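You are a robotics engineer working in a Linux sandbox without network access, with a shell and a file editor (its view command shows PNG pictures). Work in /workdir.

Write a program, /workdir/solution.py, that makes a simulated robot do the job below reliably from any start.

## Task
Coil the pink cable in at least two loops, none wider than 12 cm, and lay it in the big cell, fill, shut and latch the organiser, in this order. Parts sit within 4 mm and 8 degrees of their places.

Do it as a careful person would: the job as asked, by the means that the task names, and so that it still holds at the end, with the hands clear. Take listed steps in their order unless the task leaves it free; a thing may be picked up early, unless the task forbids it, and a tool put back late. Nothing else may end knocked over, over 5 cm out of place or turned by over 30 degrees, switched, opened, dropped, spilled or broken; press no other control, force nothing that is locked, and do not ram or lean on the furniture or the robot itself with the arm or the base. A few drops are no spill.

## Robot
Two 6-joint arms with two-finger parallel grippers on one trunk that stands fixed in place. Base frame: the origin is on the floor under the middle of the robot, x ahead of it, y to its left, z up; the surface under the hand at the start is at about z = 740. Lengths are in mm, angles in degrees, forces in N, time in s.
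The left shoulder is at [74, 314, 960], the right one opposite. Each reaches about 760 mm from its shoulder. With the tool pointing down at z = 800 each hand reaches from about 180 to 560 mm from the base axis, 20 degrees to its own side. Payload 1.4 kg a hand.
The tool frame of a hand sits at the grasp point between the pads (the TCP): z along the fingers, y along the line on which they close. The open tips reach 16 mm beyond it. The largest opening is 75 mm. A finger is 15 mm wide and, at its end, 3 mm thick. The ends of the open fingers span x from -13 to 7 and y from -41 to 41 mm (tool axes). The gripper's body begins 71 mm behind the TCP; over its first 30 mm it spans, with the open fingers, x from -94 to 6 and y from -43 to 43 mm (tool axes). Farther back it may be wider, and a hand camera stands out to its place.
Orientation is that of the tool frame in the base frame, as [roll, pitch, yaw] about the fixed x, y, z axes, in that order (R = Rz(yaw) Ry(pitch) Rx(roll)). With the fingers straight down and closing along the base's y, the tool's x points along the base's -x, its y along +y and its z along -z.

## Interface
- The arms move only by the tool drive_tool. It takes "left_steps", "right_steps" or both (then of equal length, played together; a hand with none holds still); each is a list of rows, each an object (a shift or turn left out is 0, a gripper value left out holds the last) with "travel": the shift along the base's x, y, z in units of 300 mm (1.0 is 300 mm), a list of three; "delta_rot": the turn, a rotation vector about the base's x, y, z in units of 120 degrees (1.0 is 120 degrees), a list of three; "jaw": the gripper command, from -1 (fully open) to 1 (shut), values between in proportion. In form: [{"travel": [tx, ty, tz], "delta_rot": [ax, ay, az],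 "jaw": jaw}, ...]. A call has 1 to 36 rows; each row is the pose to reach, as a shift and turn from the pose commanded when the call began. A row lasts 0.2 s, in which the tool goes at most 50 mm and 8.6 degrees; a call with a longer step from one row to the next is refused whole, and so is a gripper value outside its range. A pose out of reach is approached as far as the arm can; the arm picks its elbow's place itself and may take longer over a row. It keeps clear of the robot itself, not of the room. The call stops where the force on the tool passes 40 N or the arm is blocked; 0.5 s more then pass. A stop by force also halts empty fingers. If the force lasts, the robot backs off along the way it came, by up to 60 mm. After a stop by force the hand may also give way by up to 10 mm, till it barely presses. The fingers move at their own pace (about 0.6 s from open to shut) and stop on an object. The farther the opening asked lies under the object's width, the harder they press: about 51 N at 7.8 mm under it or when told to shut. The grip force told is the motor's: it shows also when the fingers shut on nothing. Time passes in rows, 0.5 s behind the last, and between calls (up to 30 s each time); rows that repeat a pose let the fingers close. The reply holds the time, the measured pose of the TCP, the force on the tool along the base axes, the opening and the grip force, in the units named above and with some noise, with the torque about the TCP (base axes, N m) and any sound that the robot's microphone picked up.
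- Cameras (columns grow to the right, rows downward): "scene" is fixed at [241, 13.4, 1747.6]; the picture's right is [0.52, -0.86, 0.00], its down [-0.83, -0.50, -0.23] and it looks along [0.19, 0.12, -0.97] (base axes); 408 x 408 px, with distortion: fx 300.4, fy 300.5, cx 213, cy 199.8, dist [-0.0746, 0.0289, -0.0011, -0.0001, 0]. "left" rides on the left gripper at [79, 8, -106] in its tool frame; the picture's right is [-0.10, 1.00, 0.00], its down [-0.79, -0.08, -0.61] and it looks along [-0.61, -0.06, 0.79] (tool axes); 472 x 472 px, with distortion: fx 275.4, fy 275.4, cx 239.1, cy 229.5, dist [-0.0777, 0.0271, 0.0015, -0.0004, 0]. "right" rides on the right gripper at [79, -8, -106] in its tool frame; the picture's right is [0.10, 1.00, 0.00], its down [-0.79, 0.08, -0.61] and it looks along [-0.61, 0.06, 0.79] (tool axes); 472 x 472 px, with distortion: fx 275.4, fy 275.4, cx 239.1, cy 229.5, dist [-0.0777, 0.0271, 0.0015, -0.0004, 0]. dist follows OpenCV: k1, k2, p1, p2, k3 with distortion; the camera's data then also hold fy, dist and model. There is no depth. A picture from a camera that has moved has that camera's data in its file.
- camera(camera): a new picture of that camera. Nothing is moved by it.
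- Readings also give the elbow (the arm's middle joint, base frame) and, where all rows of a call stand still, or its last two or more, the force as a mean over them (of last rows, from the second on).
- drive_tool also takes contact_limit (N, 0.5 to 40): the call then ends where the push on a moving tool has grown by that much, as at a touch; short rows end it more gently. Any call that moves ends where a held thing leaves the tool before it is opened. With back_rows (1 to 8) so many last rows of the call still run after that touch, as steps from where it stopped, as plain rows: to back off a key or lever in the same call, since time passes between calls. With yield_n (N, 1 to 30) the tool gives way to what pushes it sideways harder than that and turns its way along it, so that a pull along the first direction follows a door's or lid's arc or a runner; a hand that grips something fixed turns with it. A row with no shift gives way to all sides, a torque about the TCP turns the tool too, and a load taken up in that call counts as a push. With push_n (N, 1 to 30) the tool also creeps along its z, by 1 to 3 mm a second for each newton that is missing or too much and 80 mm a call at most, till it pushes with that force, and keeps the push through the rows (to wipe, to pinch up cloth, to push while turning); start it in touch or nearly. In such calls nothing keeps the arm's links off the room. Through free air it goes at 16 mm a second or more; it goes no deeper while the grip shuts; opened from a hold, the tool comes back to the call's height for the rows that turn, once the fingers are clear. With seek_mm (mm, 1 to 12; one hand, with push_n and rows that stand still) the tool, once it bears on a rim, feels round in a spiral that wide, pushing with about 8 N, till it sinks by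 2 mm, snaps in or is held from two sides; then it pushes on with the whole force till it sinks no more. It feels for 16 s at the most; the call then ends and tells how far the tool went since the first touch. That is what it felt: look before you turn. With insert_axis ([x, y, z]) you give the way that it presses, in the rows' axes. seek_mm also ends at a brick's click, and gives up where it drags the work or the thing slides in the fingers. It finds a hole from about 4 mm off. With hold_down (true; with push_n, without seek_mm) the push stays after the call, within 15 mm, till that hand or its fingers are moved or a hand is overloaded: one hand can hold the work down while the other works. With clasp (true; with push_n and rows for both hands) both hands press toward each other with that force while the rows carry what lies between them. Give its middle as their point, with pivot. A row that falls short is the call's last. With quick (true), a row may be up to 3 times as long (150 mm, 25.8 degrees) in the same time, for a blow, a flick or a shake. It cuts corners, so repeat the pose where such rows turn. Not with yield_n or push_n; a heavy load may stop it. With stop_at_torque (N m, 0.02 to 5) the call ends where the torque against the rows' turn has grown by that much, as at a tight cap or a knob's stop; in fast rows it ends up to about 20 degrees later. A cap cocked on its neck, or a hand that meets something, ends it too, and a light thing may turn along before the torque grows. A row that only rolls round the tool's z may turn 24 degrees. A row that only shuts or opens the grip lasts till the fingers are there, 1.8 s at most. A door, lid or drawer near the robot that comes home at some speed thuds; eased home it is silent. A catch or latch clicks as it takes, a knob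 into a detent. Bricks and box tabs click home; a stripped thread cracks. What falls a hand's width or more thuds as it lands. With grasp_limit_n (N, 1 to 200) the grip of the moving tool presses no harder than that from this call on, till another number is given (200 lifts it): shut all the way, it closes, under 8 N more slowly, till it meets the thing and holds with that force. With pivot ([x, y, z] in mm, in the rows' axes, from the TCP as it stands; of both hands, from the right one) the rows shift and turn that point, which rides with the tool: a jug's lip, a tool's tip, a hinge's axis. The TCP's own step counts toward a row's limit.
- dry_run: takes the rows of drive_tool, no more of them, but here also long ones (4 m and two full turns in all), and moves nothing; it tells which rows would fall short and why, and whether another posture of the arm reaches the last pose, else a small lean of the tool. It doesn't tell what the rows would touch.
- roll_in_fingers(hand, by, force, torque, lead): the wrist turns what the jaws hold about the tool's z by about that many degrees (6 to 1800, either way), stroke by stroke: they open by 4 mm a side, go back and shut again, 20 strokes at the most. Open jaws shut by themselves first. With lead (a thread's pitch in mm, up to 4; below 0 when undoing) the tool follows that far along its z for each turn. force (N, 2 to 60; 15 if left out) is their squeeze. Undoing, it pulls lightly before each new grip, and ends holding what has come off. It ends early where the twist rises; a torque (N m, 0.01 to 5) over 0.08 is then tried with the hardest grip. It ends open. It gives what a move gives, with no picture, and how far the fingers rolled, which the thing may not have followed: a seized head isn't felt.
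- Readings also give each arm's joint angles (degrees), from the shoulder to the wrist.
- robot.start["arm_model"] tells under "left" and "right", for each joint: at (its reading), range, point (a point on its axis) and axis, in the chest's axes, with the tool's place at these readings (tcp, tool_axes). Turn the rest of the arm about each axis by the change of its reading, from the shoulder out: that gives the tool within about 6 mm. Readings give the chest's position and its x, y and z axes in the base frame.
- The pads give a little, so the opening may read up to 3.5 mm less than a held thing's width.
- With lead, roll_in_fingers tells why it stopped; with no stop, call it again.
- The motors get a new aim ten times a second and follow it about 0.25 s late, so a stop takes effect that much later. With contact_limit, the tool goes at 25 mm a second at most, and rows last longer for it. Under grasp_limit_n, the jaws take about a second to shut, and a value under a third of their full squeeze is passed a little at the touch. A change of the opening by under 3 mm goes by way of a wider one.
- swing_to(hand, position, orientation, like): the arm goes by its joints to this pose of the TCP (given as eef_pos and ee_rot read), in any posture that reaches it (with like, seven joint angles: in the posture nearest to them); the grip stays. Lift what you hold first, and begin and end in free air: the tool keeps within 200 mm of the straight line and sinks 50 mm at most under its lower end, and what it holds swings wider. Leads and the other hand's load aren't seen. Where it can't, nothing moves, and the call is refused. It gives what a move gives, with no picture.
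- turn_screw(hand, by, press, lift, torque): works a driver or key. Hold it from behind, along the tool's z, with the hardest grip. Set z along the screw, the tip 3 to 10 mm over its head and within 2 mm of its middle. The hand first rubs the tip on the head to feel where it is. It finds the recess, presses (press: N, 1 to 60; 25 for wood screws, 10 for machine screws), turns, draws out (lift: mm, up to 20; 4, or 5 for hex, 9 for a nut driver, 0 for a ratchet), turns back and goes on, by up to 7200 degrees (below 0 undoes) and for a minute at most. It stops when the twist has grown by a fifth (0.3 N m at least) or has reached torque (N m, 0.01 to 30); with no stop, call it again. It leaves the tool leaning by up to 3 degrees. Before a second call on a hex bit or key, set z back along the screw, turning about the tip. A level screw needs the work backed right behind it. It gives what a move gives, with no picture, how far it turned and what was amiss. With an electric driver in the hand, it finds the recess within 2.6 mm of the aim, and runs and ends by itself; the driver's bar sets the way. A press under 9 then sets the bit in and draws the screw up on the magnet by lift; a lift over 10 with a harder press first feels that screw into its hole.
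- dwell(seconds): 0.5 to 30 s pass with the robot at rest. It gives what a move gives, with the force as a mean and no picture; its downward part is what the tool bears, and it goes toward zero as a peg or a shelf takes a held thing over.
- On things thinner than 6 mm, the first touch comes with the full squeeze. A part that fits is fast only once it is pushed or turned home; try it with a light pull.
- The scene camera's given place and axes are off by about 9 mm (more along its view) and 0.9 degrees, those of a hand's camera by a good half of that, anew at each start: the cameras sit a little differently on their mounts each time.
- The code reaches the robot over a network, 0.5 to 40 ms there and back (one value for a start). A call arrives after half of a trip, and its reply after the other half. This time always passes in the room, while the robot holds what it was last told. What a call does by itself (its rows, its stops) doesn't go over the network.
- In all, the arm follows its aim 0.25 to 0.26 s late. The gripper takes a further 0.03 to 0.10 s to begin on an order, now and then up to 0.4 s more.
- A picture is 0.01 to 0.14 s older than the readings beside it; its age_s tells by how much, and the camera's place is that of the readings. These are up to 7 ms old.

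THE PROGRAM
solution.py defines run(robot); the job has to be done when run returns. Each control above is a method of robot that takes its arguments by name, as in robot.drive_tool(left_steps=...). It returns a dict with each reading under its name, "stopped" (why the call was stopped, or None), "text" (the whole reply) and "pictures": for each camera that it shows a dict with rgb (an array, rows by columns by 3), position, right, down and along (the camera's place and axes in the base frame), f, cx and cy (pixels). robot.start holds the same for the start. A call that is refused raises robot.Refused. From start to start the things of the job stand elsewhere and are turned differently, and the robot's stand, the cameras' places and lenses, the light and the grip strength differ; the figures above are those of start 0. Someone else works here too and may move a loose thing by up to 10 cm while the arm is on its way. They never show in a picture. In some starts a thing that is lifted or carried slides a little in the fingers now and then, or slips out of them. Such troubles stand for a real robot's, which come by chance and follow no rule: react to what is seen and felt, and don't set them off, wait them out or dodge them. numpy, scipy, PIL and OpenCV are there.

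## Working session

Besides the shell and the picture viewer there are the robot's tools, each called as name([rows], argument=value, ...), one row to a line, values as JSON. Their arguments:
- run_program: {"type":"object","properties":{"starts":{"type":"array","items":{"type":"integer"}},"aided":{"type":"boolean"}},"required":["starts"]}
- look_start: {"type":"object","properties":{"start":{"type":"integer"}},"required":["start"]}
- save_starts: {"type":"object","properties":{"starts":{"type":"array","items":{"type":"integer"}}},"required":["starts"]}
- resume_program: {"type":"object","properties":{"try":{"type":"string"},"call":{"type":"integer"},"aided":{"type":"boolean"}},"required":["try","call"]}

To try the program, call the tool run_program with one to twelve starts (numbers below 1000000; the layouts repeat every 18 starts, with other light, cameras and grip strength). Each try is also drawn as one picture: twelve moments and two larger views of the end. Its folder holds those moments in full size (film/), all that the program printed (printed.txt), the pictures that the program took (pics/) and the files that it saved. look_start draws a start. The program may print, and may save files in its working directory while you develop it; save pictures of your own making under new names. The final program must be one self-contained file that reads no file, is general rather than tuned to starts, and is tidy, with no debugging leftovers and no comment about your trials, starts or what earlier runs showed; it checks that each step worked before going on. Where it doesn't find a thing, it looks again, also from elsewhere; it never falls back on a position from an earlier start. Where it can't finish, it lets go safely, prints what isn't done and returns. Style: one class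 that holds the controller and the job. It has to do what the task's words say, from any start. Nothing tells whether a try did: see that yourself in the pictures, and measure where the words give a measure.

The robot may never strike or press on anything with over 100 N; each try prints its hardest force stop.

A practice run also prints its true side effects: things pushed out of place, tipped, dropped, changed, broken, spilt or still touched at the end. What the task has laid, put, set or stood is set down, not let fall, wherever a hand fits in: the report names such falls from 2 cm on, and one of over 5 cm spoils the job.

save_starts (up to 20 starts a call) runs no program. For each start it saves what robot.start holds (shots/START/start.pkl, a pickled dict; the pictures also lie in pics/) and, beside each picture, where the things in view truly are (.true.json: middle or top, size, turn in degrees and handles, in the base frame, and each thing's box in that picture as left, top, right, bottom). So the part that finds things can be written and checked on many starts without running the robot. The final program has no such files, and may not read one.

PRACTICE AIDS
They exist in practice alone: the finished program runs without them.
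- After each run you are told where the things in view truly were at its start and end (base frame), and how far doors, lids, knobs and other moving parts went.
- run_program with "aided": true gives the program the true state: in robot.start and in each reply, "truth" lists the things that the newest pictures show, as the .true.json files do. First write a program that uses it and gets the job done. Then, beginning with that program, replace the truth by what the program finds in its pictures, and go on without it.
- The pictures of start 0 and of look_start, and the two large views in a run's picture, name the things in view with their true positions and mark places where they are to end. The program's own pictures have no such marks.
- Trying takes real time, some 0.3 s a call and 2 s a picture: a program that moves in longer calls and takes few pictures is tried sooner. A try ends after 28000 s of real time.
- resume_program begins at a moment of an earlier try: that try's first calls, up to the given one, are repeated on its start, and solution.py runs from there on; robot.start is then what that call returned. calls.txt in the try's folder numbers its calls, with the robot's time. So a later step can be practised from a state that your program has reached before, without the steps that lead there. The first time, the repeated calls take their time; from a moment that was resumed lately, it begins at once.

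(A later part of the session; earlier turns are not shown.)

View /workdir/v/a.png

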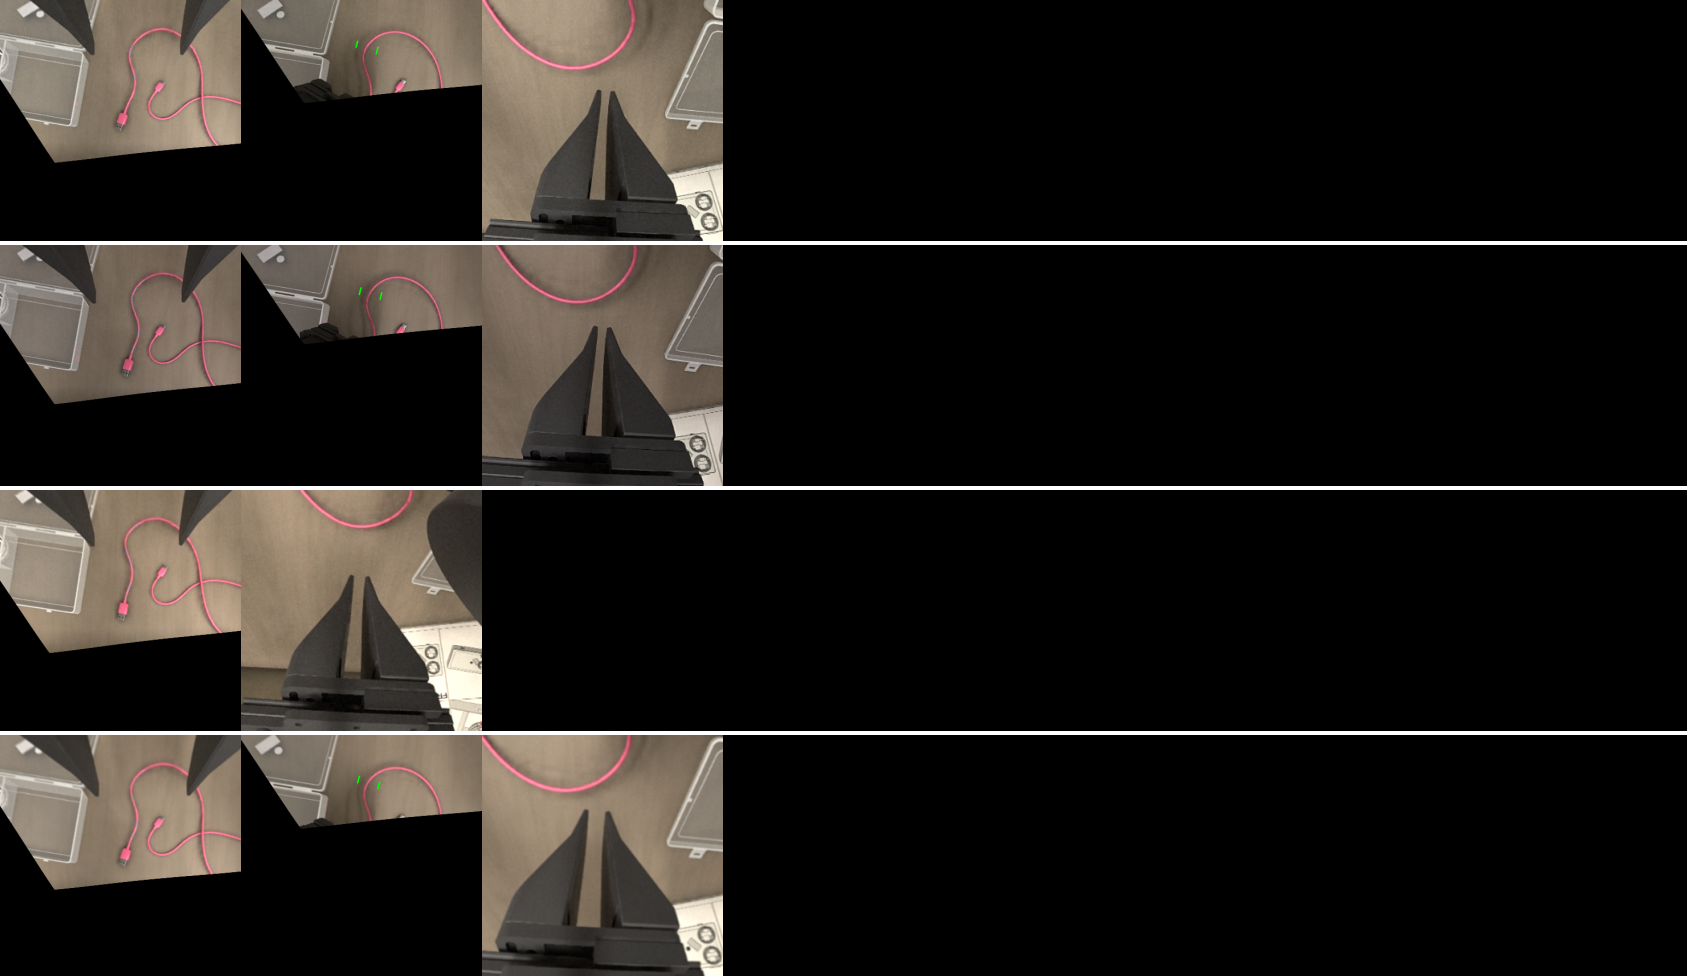

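```bash
cd /workdir && wc -l dev/*.py
```

```text
    56 dev/base.py
    19 dev/cal1.py
    23 dev/cal2.py
    17 dev/cam.py
     8 dev/chk.py
    15 dev/ctrace.py
    12 dev/hook.py
   651 dev/job.py
   713 dev/job_kink.py
    29 dev/kin.py
     9 dev/mont.py
    26 dev/off.py
    71 dev/org.py
    36 dev/plan.py
   100 dev/rod.py
    48 dev/t_air.py
    52 dev/t_air2.py
    49 dev/t_draw.py
    15 dev/t_dry.py
    23 dev/t_grip.py
    32 dev/t_roll.py
    18 dev/t_see.py
    76 dev/t_slot.py
  2098 total
```

```bash
cd /workdir && cat dev/job.py
```

```text
"""Coil the pink cable, pack the cable organiser, shut it and latch it."""
from itertools import product

import cv2
import numpy as np
from scipy import ndimage as ndi
from scipy.spatial.transform import Rotation

HANDS = ('left', 'right')
SIDE = {'left': 1, 'right': -1}
JOINTS = [0, 1, 3, 4, 5, 6]         # the joints that move, among the seven readings
TABLE = 740.0
RIM = 767.0                         # top of the organiser's walls
TIP = 16.0                          # the fingertips reach this far beyond the TCP
CAMERA = np.array([79.0, 0.0, -106.0])
HINGE = 66.0                        # behind the middle of the big cell
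LID_OPEN = 188.4
PAD = np.array([0.0, 0.0, 13.0])    # where the fingertips pinch, in the tool frame
TAUT = 786.0                        # height of the taut cable, clear of the organiser


def turn(axis, degrees):
    """Rotation matrix about 'x', 'y', 'z' or a unit vector."""
    axis = np.eye(3)['xyz'.index(axis)] if isinstance(axis, str) else np.asarray(axis, float)
    x, y, z = axis
    cross = np.array([[0, -z, y], [z, 0, -x], [-y, x, 0]])
    angle = np.radians(degrees)
    return np.eye(3) + np.sin(angle) * cross + (1 - np.cos(angle)) * cross @ cross


def spin(vector):
    """Rotation matrix of a rotation vector in degrees."""
    return Rotation.from_rotvec(vector, degrees=True).as_matrix()


def twist(matrix):
    """Rotation vector, in degrees, of a rotation matrix."""
    return Rotation.from_matrix(matrix).as_rotvec(degrees=True)


def facing(yaw, lean=0.0, roll=0.0):
    """Tool axes with the fingers down, the camera behind them as seen along yaw, and the tips leaning ahead."""
    return turn('z', yaw) @ turn('y', -lean) @ turn('x', roll) @ np.diag([-1.0, 1.0, -1.0])


def heading(degrees):
    return np.array([np.cos(np.radians(degrees)), np.sin(np.radians(degrees))])


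def bearing(vector):
    return np.degrees(np.arctan2(vector[1], vector[0]))


def wrap(degrees):
    return (degrees + 180.0) % 360.0 - 180.0


def lid_point(along, depth, angle=LID_OPEN):
    """(back, height) of a point of the lid, `along` from the hinge and `depth` outside its rim."""
    c, s = heading(angle)
    return HINGE - along * c + depth * s, RIM + along * s + depth * c


def organiser_lines():
    """Bright lines of the open organiser as (left, back, height) from the middle of the big cell."""
    def frame(right, left, near, far):
        near, far = np.array(near, float), np.array(far, float)
        trim = 4 * (far - near) / np.linalg.norm(far - near)
        return [((right + 4, *near), (left - 4, *near)), ((right + 4, *far), (left - 4, *far)),
                ((right, *(near + trim)), (right, *(far - trim))), ((left, *(near + trim)), (left, *(far - trim)))]
    lines = frame(-67, 133.5, (-63, RIM), (63, RIM))
    lines += [((66.9, -61, 766.2), (66.9, 61, 766.2)), ((69, 0, 766.2), (131.5, 0, 766.2))]
    lines += frame(-54.9, 121.6, (-50.6, 741.2), (50.6, 741.2))
    lines += frame(-67, 133.2, lid_point(2.2, 0.9), lid_point(127.4, 0.9))
    lines += frame(-54.9, 121.6, lid_point(12.5, 7), lid_point(116.5, 7))
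    return np.array(lines, float)


LINES = organiser_lines()
RIM_LINES, BODY_LINES = 6, 10       # how many of the lines belong to the rim, and to the body


class Job:
    """The controller of the two arms and the job that they do."""

    class Failed(Exception):
        """A step could not be finished."""

    def __init__(self, robot):
        self.robot = robot
        self.reply = robot.start
        chest = np.array(robot.start['chest position'], float)
        self.arm = {}
        for hand in HANDS:
            model = robot.start['arm_model'][hand]
            axes = np.array(model['axis'], float)[JOINTS]
            self.arm[hand] = dict(
                at=np.array(model['at'], float)[JOINTS], range=np.array(model['range'], float)[JOINTS],
                points=np.array(model['point'], float)[JOINTS] + chest,
                axes=axes / np.linalg.norm(axes, axis=1)[:, None], tcp=np.array(model['tcp'], float) + chest,
                tool=Rotation.from_matrix(np.array(model['tool_axes'], float).T).as_matrix())
        self.error = {hand: np.zeros(12) for hand in HANDS}     # joint offsets; camera shift and turn on its mount
        self.command = {hand: self.reading(hand) for hand in HANDS}
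        self.target = dict(self.command)
        self.level = {hand: 0.0 for hand in HANDS}              # how much higher than reckoned the tips touch
        self.bench = None                                       # where the pink cable is coiled
        self.box = None                                         # x, y of the big cell and the heading of its back

    # ---------------------------------------------------------------- kinematics

    def chain(self, hand, angles):
        """Tool pose at these joint angles, with a point on each joint's axis and that axis."""
        arm = self.arm[hand]
        rot, shift, points, axes = np.eye(3), np.zeros(3), [], []
        for point, axis, change in zip(arm['points'], arm['axes'], angles - arm['at']):
            points.append(rot @ point + shift)
            axes.append(rot @ axis)
            step = turn(axis, change)
            shift = rot @ (point - step @ point) + shift
            rot = rot @ step
        return rot @ arm['tcp'] + shift, rot @ arm['tool'], np.array(points), np.array(axes)

    def solve(self, hand, pos, rot, margin=2.0):
        """Joint readings that truly put the tool at this pose, or None."""
        arm, offset = self.arm[hand], self.error[hand][:6]
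        low, high = arm['range'][:, 0] + margin, arm['range'][:, 1] - margin
        base = bearing(pos[:2] - arm['points'][0, :2]) * arm['axes'][0, 2]
        wrist = wrap(bearing(-rot[:2, 0]) - base * arm['axes'][0, 2]) * np.sign(arm['axes'][5, 2])
        angles = np.clip([base, 25, 95, 55, 90, wrist], low, high)
        for _ in range(50):
            p, r, points, axes = self.chain(hand, angles + offset)
            miss = np.r_[pos - p, np.radians(twist(rot @ r.T)) * 150]
            size = np.linalg.norm(miss)
            if size < 0.1:
                return angles
            jac = np.vstack([np.cross(axes, p - points).T, axes.T * 150])
            step = np.linalg.solve(jac.T @ jac + 25 * np.eye(6), jac.T @ miss * min(1, 100 / size))
            angles = np.clip(angles + np.degrees(step), low, high)
        return None

    def reachable(self, hand, pos, rot, margin=4.0):
        """Whether the arm reaches this pose with the hand clear of the robot's platform."""
        parts = pos + np.array([CAMERA, CAMERA + [15, 0, -20], [-94, 43, -85], [-94, -43, -85], [0, 43, -85],
                                [0, -43, -85], [-120, 0, -150]]) @ rot.T
        if np.any((parts[:, 0] < 188) & (parts[:, 2] < 915)):
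            return False
        return self.solve(hand, np.asarray(pos, float), rot, margin) is not None

    def angles(self, hand):
        return np.array(self.reply[hand + '_joint angles'], float)[JOINTS]

    def reading(self, hand):
        return (np.array(self.reply[hand + '_eef_pos'], float),
                Rotation.from_euler('xyz', self.reply[hand + '_ee_rot'], degrees=True).as_matrix())

    def corrected(self, hand, angles, pos, rot):
        """Where something on the hand truly is that is read at this pose."""
        p0, r0, _, _ = self.chain(hand, angles)
        p1, r1, _, _ = self.chain(hand, angles + self.error[hand][:6])
        fix = r1 @ r0.T
        return p1 + fix @ (pos - p0), fix @ rot

    def pose(self, hand):
        return self.corrected(hand, self.angles(hand), *self.reading(hand))

    def opening(self, hand):
        return self.reply[hand + '_grip_width']

    # ---------------------------------------------------------------- motion

    def swivel(self, hand, angles):
        """How far the first and the last joint together turn a hand about the vertical."""
        signs = np.sign(self.arm[hand]['axes'][:, 2])
        return angles[0] * signs[0] + angles[5] * signs[5]

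    def path(self, hand, start, pos, rot, step, angle):
        """Rows needed, course and end of the straight way from a commanded (place, axes, joints) to a true pose."""
        angles = self.solve(hand, pos, rot, 0.5)
        if angles is None:
            raise self.Failed(f'the {hand} hand cannot reach {np.round(pos)}')
        (p0, r0, before), (p1, r1, _, _) = start, self.chain(hand, angles)
        total = r1 @ r0.T
        yaw = bearing([total[0, 0] + total[1, 1], total[1, 0] - total[0, 1]])
        wanted = self.swivel(hand, angles) - self.swivel(hand, before)
        yaw = wanted + wrap(yaw - wanted)       # the way round that the wrist's range allows
        tilt = twist(turn('z', -yaw) @ total)
        swing = np.hypot(abs(yaw) + abs(tilt[2]), np.linalg.norm(tilt[:2]))
        return (int(np.ceil(max(np.linalg.norm(p1 - p0) / step, swing / angle, 1))),
                lambda share: (p0 + (p1 - p0) * share, turn('z', yaw * share) @ spin(tilt * share) @ r0), (p1, r1, angles))

    def drive(self, *goals, step=45.0, angle=8.3, jaw=None, hold=0, **options):
        """Take the hands along straight lines through true poses {hand: (position, axes)}; False if they fell short."""
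        last = {hand: (*self.command[hand], self.angles(hand)) for hand in goals[0]}
        poses = []
        for goal in goals:
            paths = {hand: self.path(hand, last[hand], np.array(pos, float), rot, step, angle)
                     for hand, (pos, rot) in goal.items()}
            count = max(path[0] for path in paths.values())
            poses += [{hand: path[1]((k + 1) / count) for hand, path in paths.items()} for k in range(count)]
            last = {hand: path[2] for hand, path in paths.items()}
        self.target.update({hand: (np.array(pos, float), rot) for hand, (pos, rot) in goals[-1].items()})
        poses += poses[-1:] * hold
        for part in np.array_split(np.array(poses), (len(poses) + 19) // 20):
            rows = {}
            for hand in last:
                p0, r0 = self.command[hand]
                steps = [dict(travel=list((p - p0) / 300), delta_rot=list(twist(r @ r0.T) / 120))
                         for p, r in (pose[hand] for pose in part)]
                if jaw is not None:
                    steps[0]['jaw'] = float(np.clip(1 - jaw / 37.5, -1, 1))
                rows[hand + '_steps'], self.command[hand] = steps, part[-1][hand]
            self.reply = self.robot.drive_tool(**rows, **options)
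            behind = max(np.linalg.norm(self.reading(hand)[0] - self.command[hand][0]) for hand in last)
            if self.reply['stopped'] or 'out of reach' in self.reply['text'] or behind > 35:
                self.note('short:', round(behind), [l for l in self.reply['text'].split('\n') if not l.startswith(('left_', 'right_', 'chest', 't:'))])
                for hand in last:
                    self.command[hand], self.target[hand] = self.reading(hand), self.pose(hand)
                return False
        return True

    def move(self, hand, pos=None, rot=None, **options):
        pos = self.target[hand][0] if pos is None else pos
        rot = self.target[hand][1] if rot is None else rot
        return self.drive({hand: (pos, rot)}, **options)

    def grip(self, hand, width, hold=0, **options):
        """Open to this width; 0 shuts the fingers with their full squeeze."""
        return self.move(hand, jaw=width, hold=hold, **options)

    def park(self, hand):
        """Take a hand up and out to its own side."""
        pos, rot = self.pose(hand)
        if pos[2] < 880:
            self.rise(hand, 890)
        self.move(hand, [280, 440 * SIDE[hand], 950], facing(10 * SIDE[hand]))

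    def rise(self, hand, height):
        """Go straight up, as near to this height as the arm reaches."""
        pos, rot = self.target[hand]
        for z in np.arange(height, pos[2], -15.0):
            if self.solve(hand, np.r_[pos[:2], z], rot) is not None:
                return self.move(hand, np.r_[pos[:2], z])
        return False

    def tip(self, hand):
        pos, rot = self.pose(hand)
        return pos + rot @ PAD

    def tilted(self, hand, point, yaw, tilt):
        """Tool axes for this yaw with the fingers pointing outward from the arm's first axis by tilt."""
        return turn(np.r_[heading(self.radial(hand, point) - 90), 0], tilt) @ facing(yaw)

    def resting(self, hand, point, rot, width, surface):
        """Place of the TCP with the pads round a point and the lowest corner of the fingers on a surface."""
        low = TIP * -rot[2, 2] + 6 * abs(rot[2, 0]) + width / 2 * abs(rot[2, 1])
        return np.r_[np.asarray(point)[:2] - (rot @ PAD)[:2], surface + low + self.level[hand]]

    def stance(self, hand, point, yaw, surface=TABLE, clear=60.0):
        """The most upright tool axes, near this yaw, that reach a point and keep the wrist off what stands behind."""
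        for lean, aside in sorted(product((0, 10, 20, 30, 38, 46), (0, -12, 12, -24, 24, -36, 36)),
                                  key=lambda option: option[0] + 1.5 * abs(option[1])):
            outward = np.sign(np.cos(np.radians(yaw + aside - self.radial(hand, point))))
            rot = facing(yaw + aside, lean * outward)
            pos = self.resting(hand, point, rot, 0, surface)
            front = (pos + np.array([[-130, 0, -130], [-94, 43, -71], [-94, -43, -71], CAMERA]) @ rot.T)[:, 0].max()
            if front < max(570, point[0] + 45) and all(self.reachable(hand, pos + [0, 0, up], rot) for up in (-8, clear)):
                return rot
        return None

    def pinch(self, hand, point, rot, width, surface=TABLE):
        """Set the open fingertips lightly on the surface round a point and shut them; gives the opening."""
        pos = self.resting(hand, point, rot, width, surface)
        self.move(hand, pos + [0, 0, 45], rot, jaw=width)
        self.move(hand, pos + [0, 0, 9], step=20)
        lag = np.clip(self.pose(hand)[0] - self.target[hand][0], -8, 8)
        for deeper in (4, 8, 12):
            self.move(hand, pos - lag - [0, 0, deeper], step=5, hold=1)
            above = self.pose(hand)[0][2] - pos[2]
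            if above + deeper > 2.0:
                break
        self.note('pinch', hand, np.round(point), width, 'lag', lag, 'err', self.pose(hand)[0] - pos, deeper, self.reply[hand + '_ft_force'])
        self.level[hand] += np.clip(above, -4, 1)
        self.move(hand, pos - lag + [0, 0, min(above, 1) - 2], jaw=0, hold=3)
        return self.opening(hand)

    def note(self, *words):
        print(round(self.reply['t'], 1), *words, file=open('log.txt', 'a'))

    # ---------------------------------------------------------------- pictures

    def picture(self, hand):
        """A picture of a hand's camera with the joint readings that go with it."""
        self.reply = {**self.reply, **self.robot.camera(camera=hand)}
        shot = self.reply['pictures'][hand]
        rgb = np.asarray(shot['rgb'], np.float32)
        return dict(hand=hand, rgb=rgb, angles=self.angles(hand), tool=self.reading(hand),
< truncated lines 297-395 >
... peak = (ridge * np.exp(-0.5 * (offsets / reach) ** 2)).argmax(1)
        inner = np.clip(peak, 1, len(offsets) - 2)
        before, top, after = (ridge[np.arange(len(ridge)), inner + k] for k in (-1, 0, 1))
        offset = offsets[inner] + np.clip(0.25 * (before - after) / np.minimum(before - 2 * top + after, -1e-6), -.5, .5)
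        good = (top > 0.04) & (peak == inner)
        return points[good], (pixels + offset[:, None] * normal)[good], normal[good]

    def edge_terms(self, view, box, found):
        """Distances of found edges from the model's, and their slopes for the arm's errors and the box's pose."""
        points, pixels, normal = found
        hand, (pos, rot) = view['hand'], self.camera(view)
        world = self.placed(points, box)
        now = self.project(view, world, (pos, rot))
        slope = np.stack([((self.project(view, world + 0.1 * e, (pos, rot)) - now) * normal).sum(1) / 0.1
                          for e in np.eye(3)], 1)
        _, tool, pivots, axes = self.chain(hand, view['angles'] + self.error[hand][:6])

        def about(pivot, axis):
            return np.radians((np.cross(axis, world - pivot) * slope).sum(1))
        arm = np.c_[np.transpose([-about(p, a) for p, a in zip(pivots, axes)]), -slope @ tool,
                    np.transpose([-about(pos, a) for a in tool.T])]
        return ((pixels - now) * normal).sum(1), arm, np.c_[slope[:, :2], about(np.r_[box[:2], 0], [0, 0, 1])]

    def fingertips(self, views):
        """Pixels of the two open fingertips, which stand dark in all the views of one hand."""
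        grey = np.median([view['rgb'].mean(2) / np.median(view['rgb'][:200]) for view in views], 0)
        found = []
        for x, y in np.round(self.tip_pixels(views[0])).astype(int):
            patch = ndi.gaussian_filter(grey[y - 40:y + 60, x - 45:x + 45], 0.7)
            level = (np.percentile(patch[-25:], 25) + np.median(patch[:25])) / 2
            labels = ndi.label(ndi.binary_opening(patch < level, np.ones((2, 2))))[0]
            rows, cols = np.nonzero(labels == np.bincount(labels[-1], minlength=2)[1:].argmax() + 1)
            found.append([cols[rows < rows.min() + 3].mean() + x - 45, rows.min() + y - 40.5])
        return np.array(found)

    def tip_pixels(self, view):
        """Where the open fingertips should show in a view."""
        pos, rot = self.corrected(view['hand'], view['angles'], *view['tool'])
        return self.project(view, pos + np.array([[6, -39, 15.5], [6, 39, 15.5]]) @ rot.T)

    def tip_terms(self, view, found):
        """Distances of the found fingertips from the model's, and their slopes for the camera's mount."""
        error, now, slopes = self.error[view['hand']], self.tip_pixels(view), []
        for k in range(6, 12):
            error[k] += 0.01
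            slopes.append((self.tip_pixels(view) - now).ravel() / 0.01)
            error[k] -= 0.01
        return (found - now).ravel(), np.transpose(slopes)

    def calibrate(self, views):
        """Fit both arms' joint offsets and camera mounts, and the organiser's pose, to its lines in the views."""
        self.box = np.median([view['box'] for view in views], 0)
        prior = np.r_[np.tile([2.0] * 5 + [3.0] + [3.5] * 3 + [0.5] * 3, 2), 100, 100, 100] ** -2.0
        own = [[view for view in views if view['hand'] == hand] for hand in HANDS]
        tips = [self.fingertips(some) for some in own]
        for first, (count, reach) in enumerate(((RIM_LINES, 6), (RIM_LINES, 8), (RIM_LINES, 5), (None, 5), (None, 3.5),
                                                (None, 2.5), (None, 2.5))):
            found = [self.edges(view, self.box if first else view['box'], LINES[:count], reach) for view in views]
            for scale in (4, 1, 0.4) if first else (100, 10, 3, 1):
                normal = np.diag(prior)
                pull = -prior * np.r_[self.error['left'], self.error['right'], 0, 0, 0]
                for view, edges in zip(views, found):
                    miss, arm, box = self.edge_terms(view, self.box, edges)
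                    jac = np.zeros((len(miss), 27))
                    jac[:, 12 * HANDS.index(view['hand']):][:, :12], jac[:, 24:] = arm, box
                    weighted = jac.T * 0.25 / (1 + (miss / (scale * reach / 2)) ** 2)
                    normal, pull = normal + weighted @ jac, pull + weighted @ miss
                    view['fit'] = int((np.abs(miss) < 1).sum())
                for k, (some, seen) in enumerate(zip(own, tips)):
                    (miss, jac), mount = self.tip_terms(some[0], seen), slice(12 * k + 6, 12 * k + 12)
                    if abs(miss[1] - miss[3]) < 5:
                        normal[mount, mount] += 10 * jac.T @ jac
                        pull[mount] += 10 * jac.T @ miss
                step = np.linalg.solve(normal, pull)
                self.error = {hand: self.error[hand] + step[12 * k:12 * k + 12] for k, hand in enumerate(HANDS)}
                self.box = self.box + step[24:]

    def survey(self):
        """Find the organiser and calibrate both arms on it."""
        for hand in sorted(HANDS, key=lambda h: -SIDE[h] * self.pose(h)[0][1]):
            self.park(hand)
        views, box = [], None
        for hand in HANDS:
            side = SIDE[hand]
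            for point in ((340, 70), (340, -60), (340, 200), (450, 50)) if box is None else ():
                view = self.look(hand, point, lean=10, height=960)
                score, found = self.spot_box(view) if view else (0, None)
                if score > 20:
                    box = found
                    break
            if box is None:
                self.park(hand)
                continue
            middle = self.placed([30, 25, TABLE], box)
            for swing, lean, roll, height in ((70, 0, 0, 930), (45, 20, 0, 940), (20, 0, 18, 890), (0, 0, 0, 870),
                                              (-10, 25, 0, 900), (-45, 0, -12, 910), (-70, 0, 0, 930)):
                view = self.look(hand, middle, yaw=self.radial(hand, middle) + side * swing, lean=lean,
                                 roll=side * roll, height=height)
                if view:
                    score, view['box'] = self.spot_box(view, box[:2], 60, box[2] + np.arange(-14, 15, 2.0))
                    view['score'] = round(score)
                    if score > 14:
                        views.append(view)
            self.park(hand)
        if any(sum(view['hand'] == hand for view in views) < 3 for hand in HANDS):
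            raise self.Failed('the organiser was not found')
        self.calibrate(views)
        self.target = {hand: self.pose(hand) for hand in HANDS}
        self.note('box', self.box, [(view['score'], view['fit']) for view in views], *self.error.values())
        return views

    # ---------------------------------------------------------------- the pink cable

    @staticmethod
    def pink(view):
        r, g, b = view['rgb'].transpose(2, 0, 1)
        return 3 * (r + 0.5 * b - 1.5 * g) / (r + g + b + 30)

    def pink_map(self, view, centre, half, height=TABLE + 3):
        """How pink the table is round a place, one cell a millimetre; not a number where the view misses it."""
        return self.overhead(view, self.pink(view), np.asarray(centre, float), half, height, fill=np.nan)

    def plugs(self, view, centre, half):
        """The pink plugs in a view, widest first, as (middle of the body, heading that it points to, width)."""
        top = self.pink_map(view, centre, half, TABLE + 5)
        mask = np.nan_to_num(top) > max(0.3, 0.55 * np.percentile(top[top > 0.3], 90) if np.any(top > 0.3) else 1)
        depth = ndi.distance_transform_edt(mask)
        labels, count = ndi.label(ndi.gaussian_filter(depth, 1.0) > 3.7)
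        cells, found = np.argwhere(mask), []
        for label in range(1, count + 1):
            core = np.argwhere(labels == label)
            middle = np.average(core, 0, depth[labels == label] ** 2)
            offsets = cells - middle
            reach = np.linalg.norm(offsets, axis=1)
            neck = offsets[(reach > 15) & (reach < 21)]
            width = 2 * depth[labels == label].max() - 1
            unseen = np.isnan(top[tuple(slice(max(int(c) - 18, 0), int(c) + 19) for c in middle)]).any()
            if len(neck) > 3 and not unseen and np.linalg.norm(neck.mean(0)) > 13 and width < 24:
                found.append((np.asarray(centre)[:2] + middle - half, bearing(-neck.mean(0)), width))
        return sorted(found, key=lambda plug: -plug[2])

    def find_plug(self, hand, places, wanted):
        """Look at one place after another till a plug is seen that passes a test."""
        for place in places:
            view = self.look(hand, place, yaw=0.6 * self.radial(hand, place), lean=10, height=950)
            for plug in self.plugs(view, place, 220) if view else ():
                if wanted(plug):
                    return plug
        return None

    def take_plug(self, hand, plug, flip=0.0, surface=TABLE):
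        """Grip a plug by its body, after a closer look; gives the heading of the plug relative to the hand."""
        point, pointing, width = plug
        rot = self.stance(hand, point, pointing + flip, surface)
        if rot is None:
            return False
        view = self.look(hand, point, yaw=bearing(-rot[:2, 0]), height=870)
        near = [seen for seen in (self.plugs(view, point, 130) if view else []) if abs(seen[2] - width) < 3.5]
        self.note('plug', hand, plug, near)
        if not near:
            return False
        point, pointing, _ = min(near, key=lambda seen: np.linalg.norm(seen[0] - point))
        rot = self.stance(hand, point, pointing + flip, surface)
        if rot is None:
            return False
        if surface > TABLE:
            self.move(hand, self.resting(hand, point, rot, 40, RIM + 40), rot)
        held = 8 < self.pinch(hand, point, rot, 40, surface) < 18
        self.note('held', self.opening(hand))
        if not held:
            self.grip(hand, 40)
        self.move(hand, self.target[hand][0] + [0, 0, 60])
        return held and self.opening(hand) > 4

    def hand_over(self):
        """The right hand lays the wide plug in the big cell and the left takes it from there."""
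        places = [(470, -200), (480, -360), (480, -60), (560, -200), (350, -250), (350, -420)]
        plug = self.find_plug('right', places, lambda plug: plug[2] > 14.5)
        if plug is None or not self.take_plug('right', plug):
            return False
        pointing = 95 - 0.2 * self.box[1]
        spot = self.box[:2] + 12 * heading(pointing)
        for tilt in (0, 10, 20, 30, 40):
            rot = self.tilted('right', spot, pointing, tilt)
            pos = self.resting('right', spot, rot, 32, TABLE + 8)
            if self.reachable('right', pos + [0, 0, 70], rot):
                break
        self.move('right', [min(self.target['right'][0][0], 420), self.target['right'][0][1], 840])
        self.move('right', pos + [0, 0, 70], rot)
        self.move('right', pos, step=25)
        self.grip('right', 32)
        self.move('right', pos + [0, 0, 70])
        self.park('right')
        plug = self.find_plug('left', [spot], lambda plug: np.linalg.norm(plug[0] - spot) < 70)
        return plug is not None and self.take_plug('left', plug, 180, TABLE + 2)

    def anchor(self, point, yaw, least=0.0):
        """Pose of the left hand, leaning outward by at least so much, that holds the end of the cable at a point."""
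        point = np.asarray(point, float)
        for tilt in np.arange(least, 75, 4.0):
            rot = self.tilted('left', point, max(yaw, self.radial('left', point) - 105), tilt)
            if self.solve('left', point - rot @ PAD, rot, 8) is not None:
                break
        return point - rot @ PAD, rot

    def span(self):
        return np.linalg.norm(self.tip('left') - self.tip('right'))

    @staticmethod
    def follow(top, cell, course, length, leeway=50):
        """Cells, 2 mm apart, of the strand that leaves a cell of a pink map on about this course."""
        score = ndi.gaussian_filter(np.clip(np.nan_to_num(top), 0, 0.9), 0.8)
        cell, cells, ahead = np.array(cell, float), [], np.arange(2, 13, 2.0)
        while 2 * len(cells) < length:
            swings = np.arange(-30, 31, 3.0) if cells else np.arange(-leeway, leeway + 1, 3.0)
            rays = cell[:, None, None] + heading(course + swings)[:, :, None] * ahead
            fit = ndi.map_coordinates(score, rays, order=1).mean(1)
            best = (fit - (0.003 if cells else 0.001) * np.abs(swings)).argmax()
            if fit[best] < 0.35:
                break
            course += swings[best]
            cell = cell + 2 * heading(course)
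            cells.append(cell)
        return np.reshape(cells, (-1, 2))

    def trailing(self, view, reach):
        """Place and heading of the cable where it is this far from the plug in the left hand."""
        held, half = self.tip('left'), 220
        eye = self.camera(view)[0]
        top = self.pink_map(view, held[:2], half, held[2] - 5)
        offsets = np.argwhere(np.nan_to_num(top) > 0.45) - half
        ahead = -self.pose('left')[1][:2, 0]
        offsets = offsets[(np.linalg.norm(offsets, axis=1) > 38) & (offsets @ ahead > 0)]
        if not len(offsets):
            return None
        first = offsets[np.linalg.norm(offsets - 30 * ahead, axis=1).argmin()]
        cells = self.follow(top, first + half, bearing(first), 2 * reach, 70)
        self.show(view, held[:2], half, cells, height=held[2] - 5)
        points = eye[:2] + (cells - half + held[:2] - eye[:2]) * (eye[2] - TABLE - 6) / (eye[2] - held[2] + 5)
        far = np.flatnonzero(np.linalg.norm(points - held[:2], axis=1) > reach)
        if not len(far):
            return None
        return points[far[0]], bearing(points[min(far[0] + 4, len(points) - 1)] - points[far[0] - 4])

    def snap(self):
        pass

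    def show(self, view, centre, half, strand=(), cell=None, yaw=0, width=0, height=TABLE + 3):
        im = np.uint8(np.clip(self.overhead(view, view['rgb'][..., ::-1].copy(), centre, half, height) * 1.3, 0, 255))
        for p in strand[::2]: cv2.circle(im, (int(p[1]), int(p[0])), 0, (255, 255, 0), -1)
        for sg in (-1, 1) if cell is not None else ():
            a, b = (cell + sg * (width + 3) / 2 * heading(yaw + 90) + k * heading(yaw) for k in (-6, 6))
            cv2.line(im, (int(a[1]), int(a[0])), (int(b[1]), int(b[0])), (0, 255, 0), 2)
        self.kept = getattr(self, 'kept', []) + [self.pink_map(view, centre, half).astype(np.float16)]; pickle.dump(self.kept, open('maps.pkl', 'wb'))
        self.tiles = getattr(self, 'tiles', []) + [cv2.resize(im[::-1, ::-1], (241, 241), interpolation=cv2.INTER_AREA)]
        tiles = self.tiles + [np.zeros_like(self.tiles[0])] * (-len(self.tiles) % 7)
        cv2.imwrite('tiles.png', np.vstack([np.hstack(tiles[k:k + 7]) for k in range(0, len(tiles), 7)]))
```

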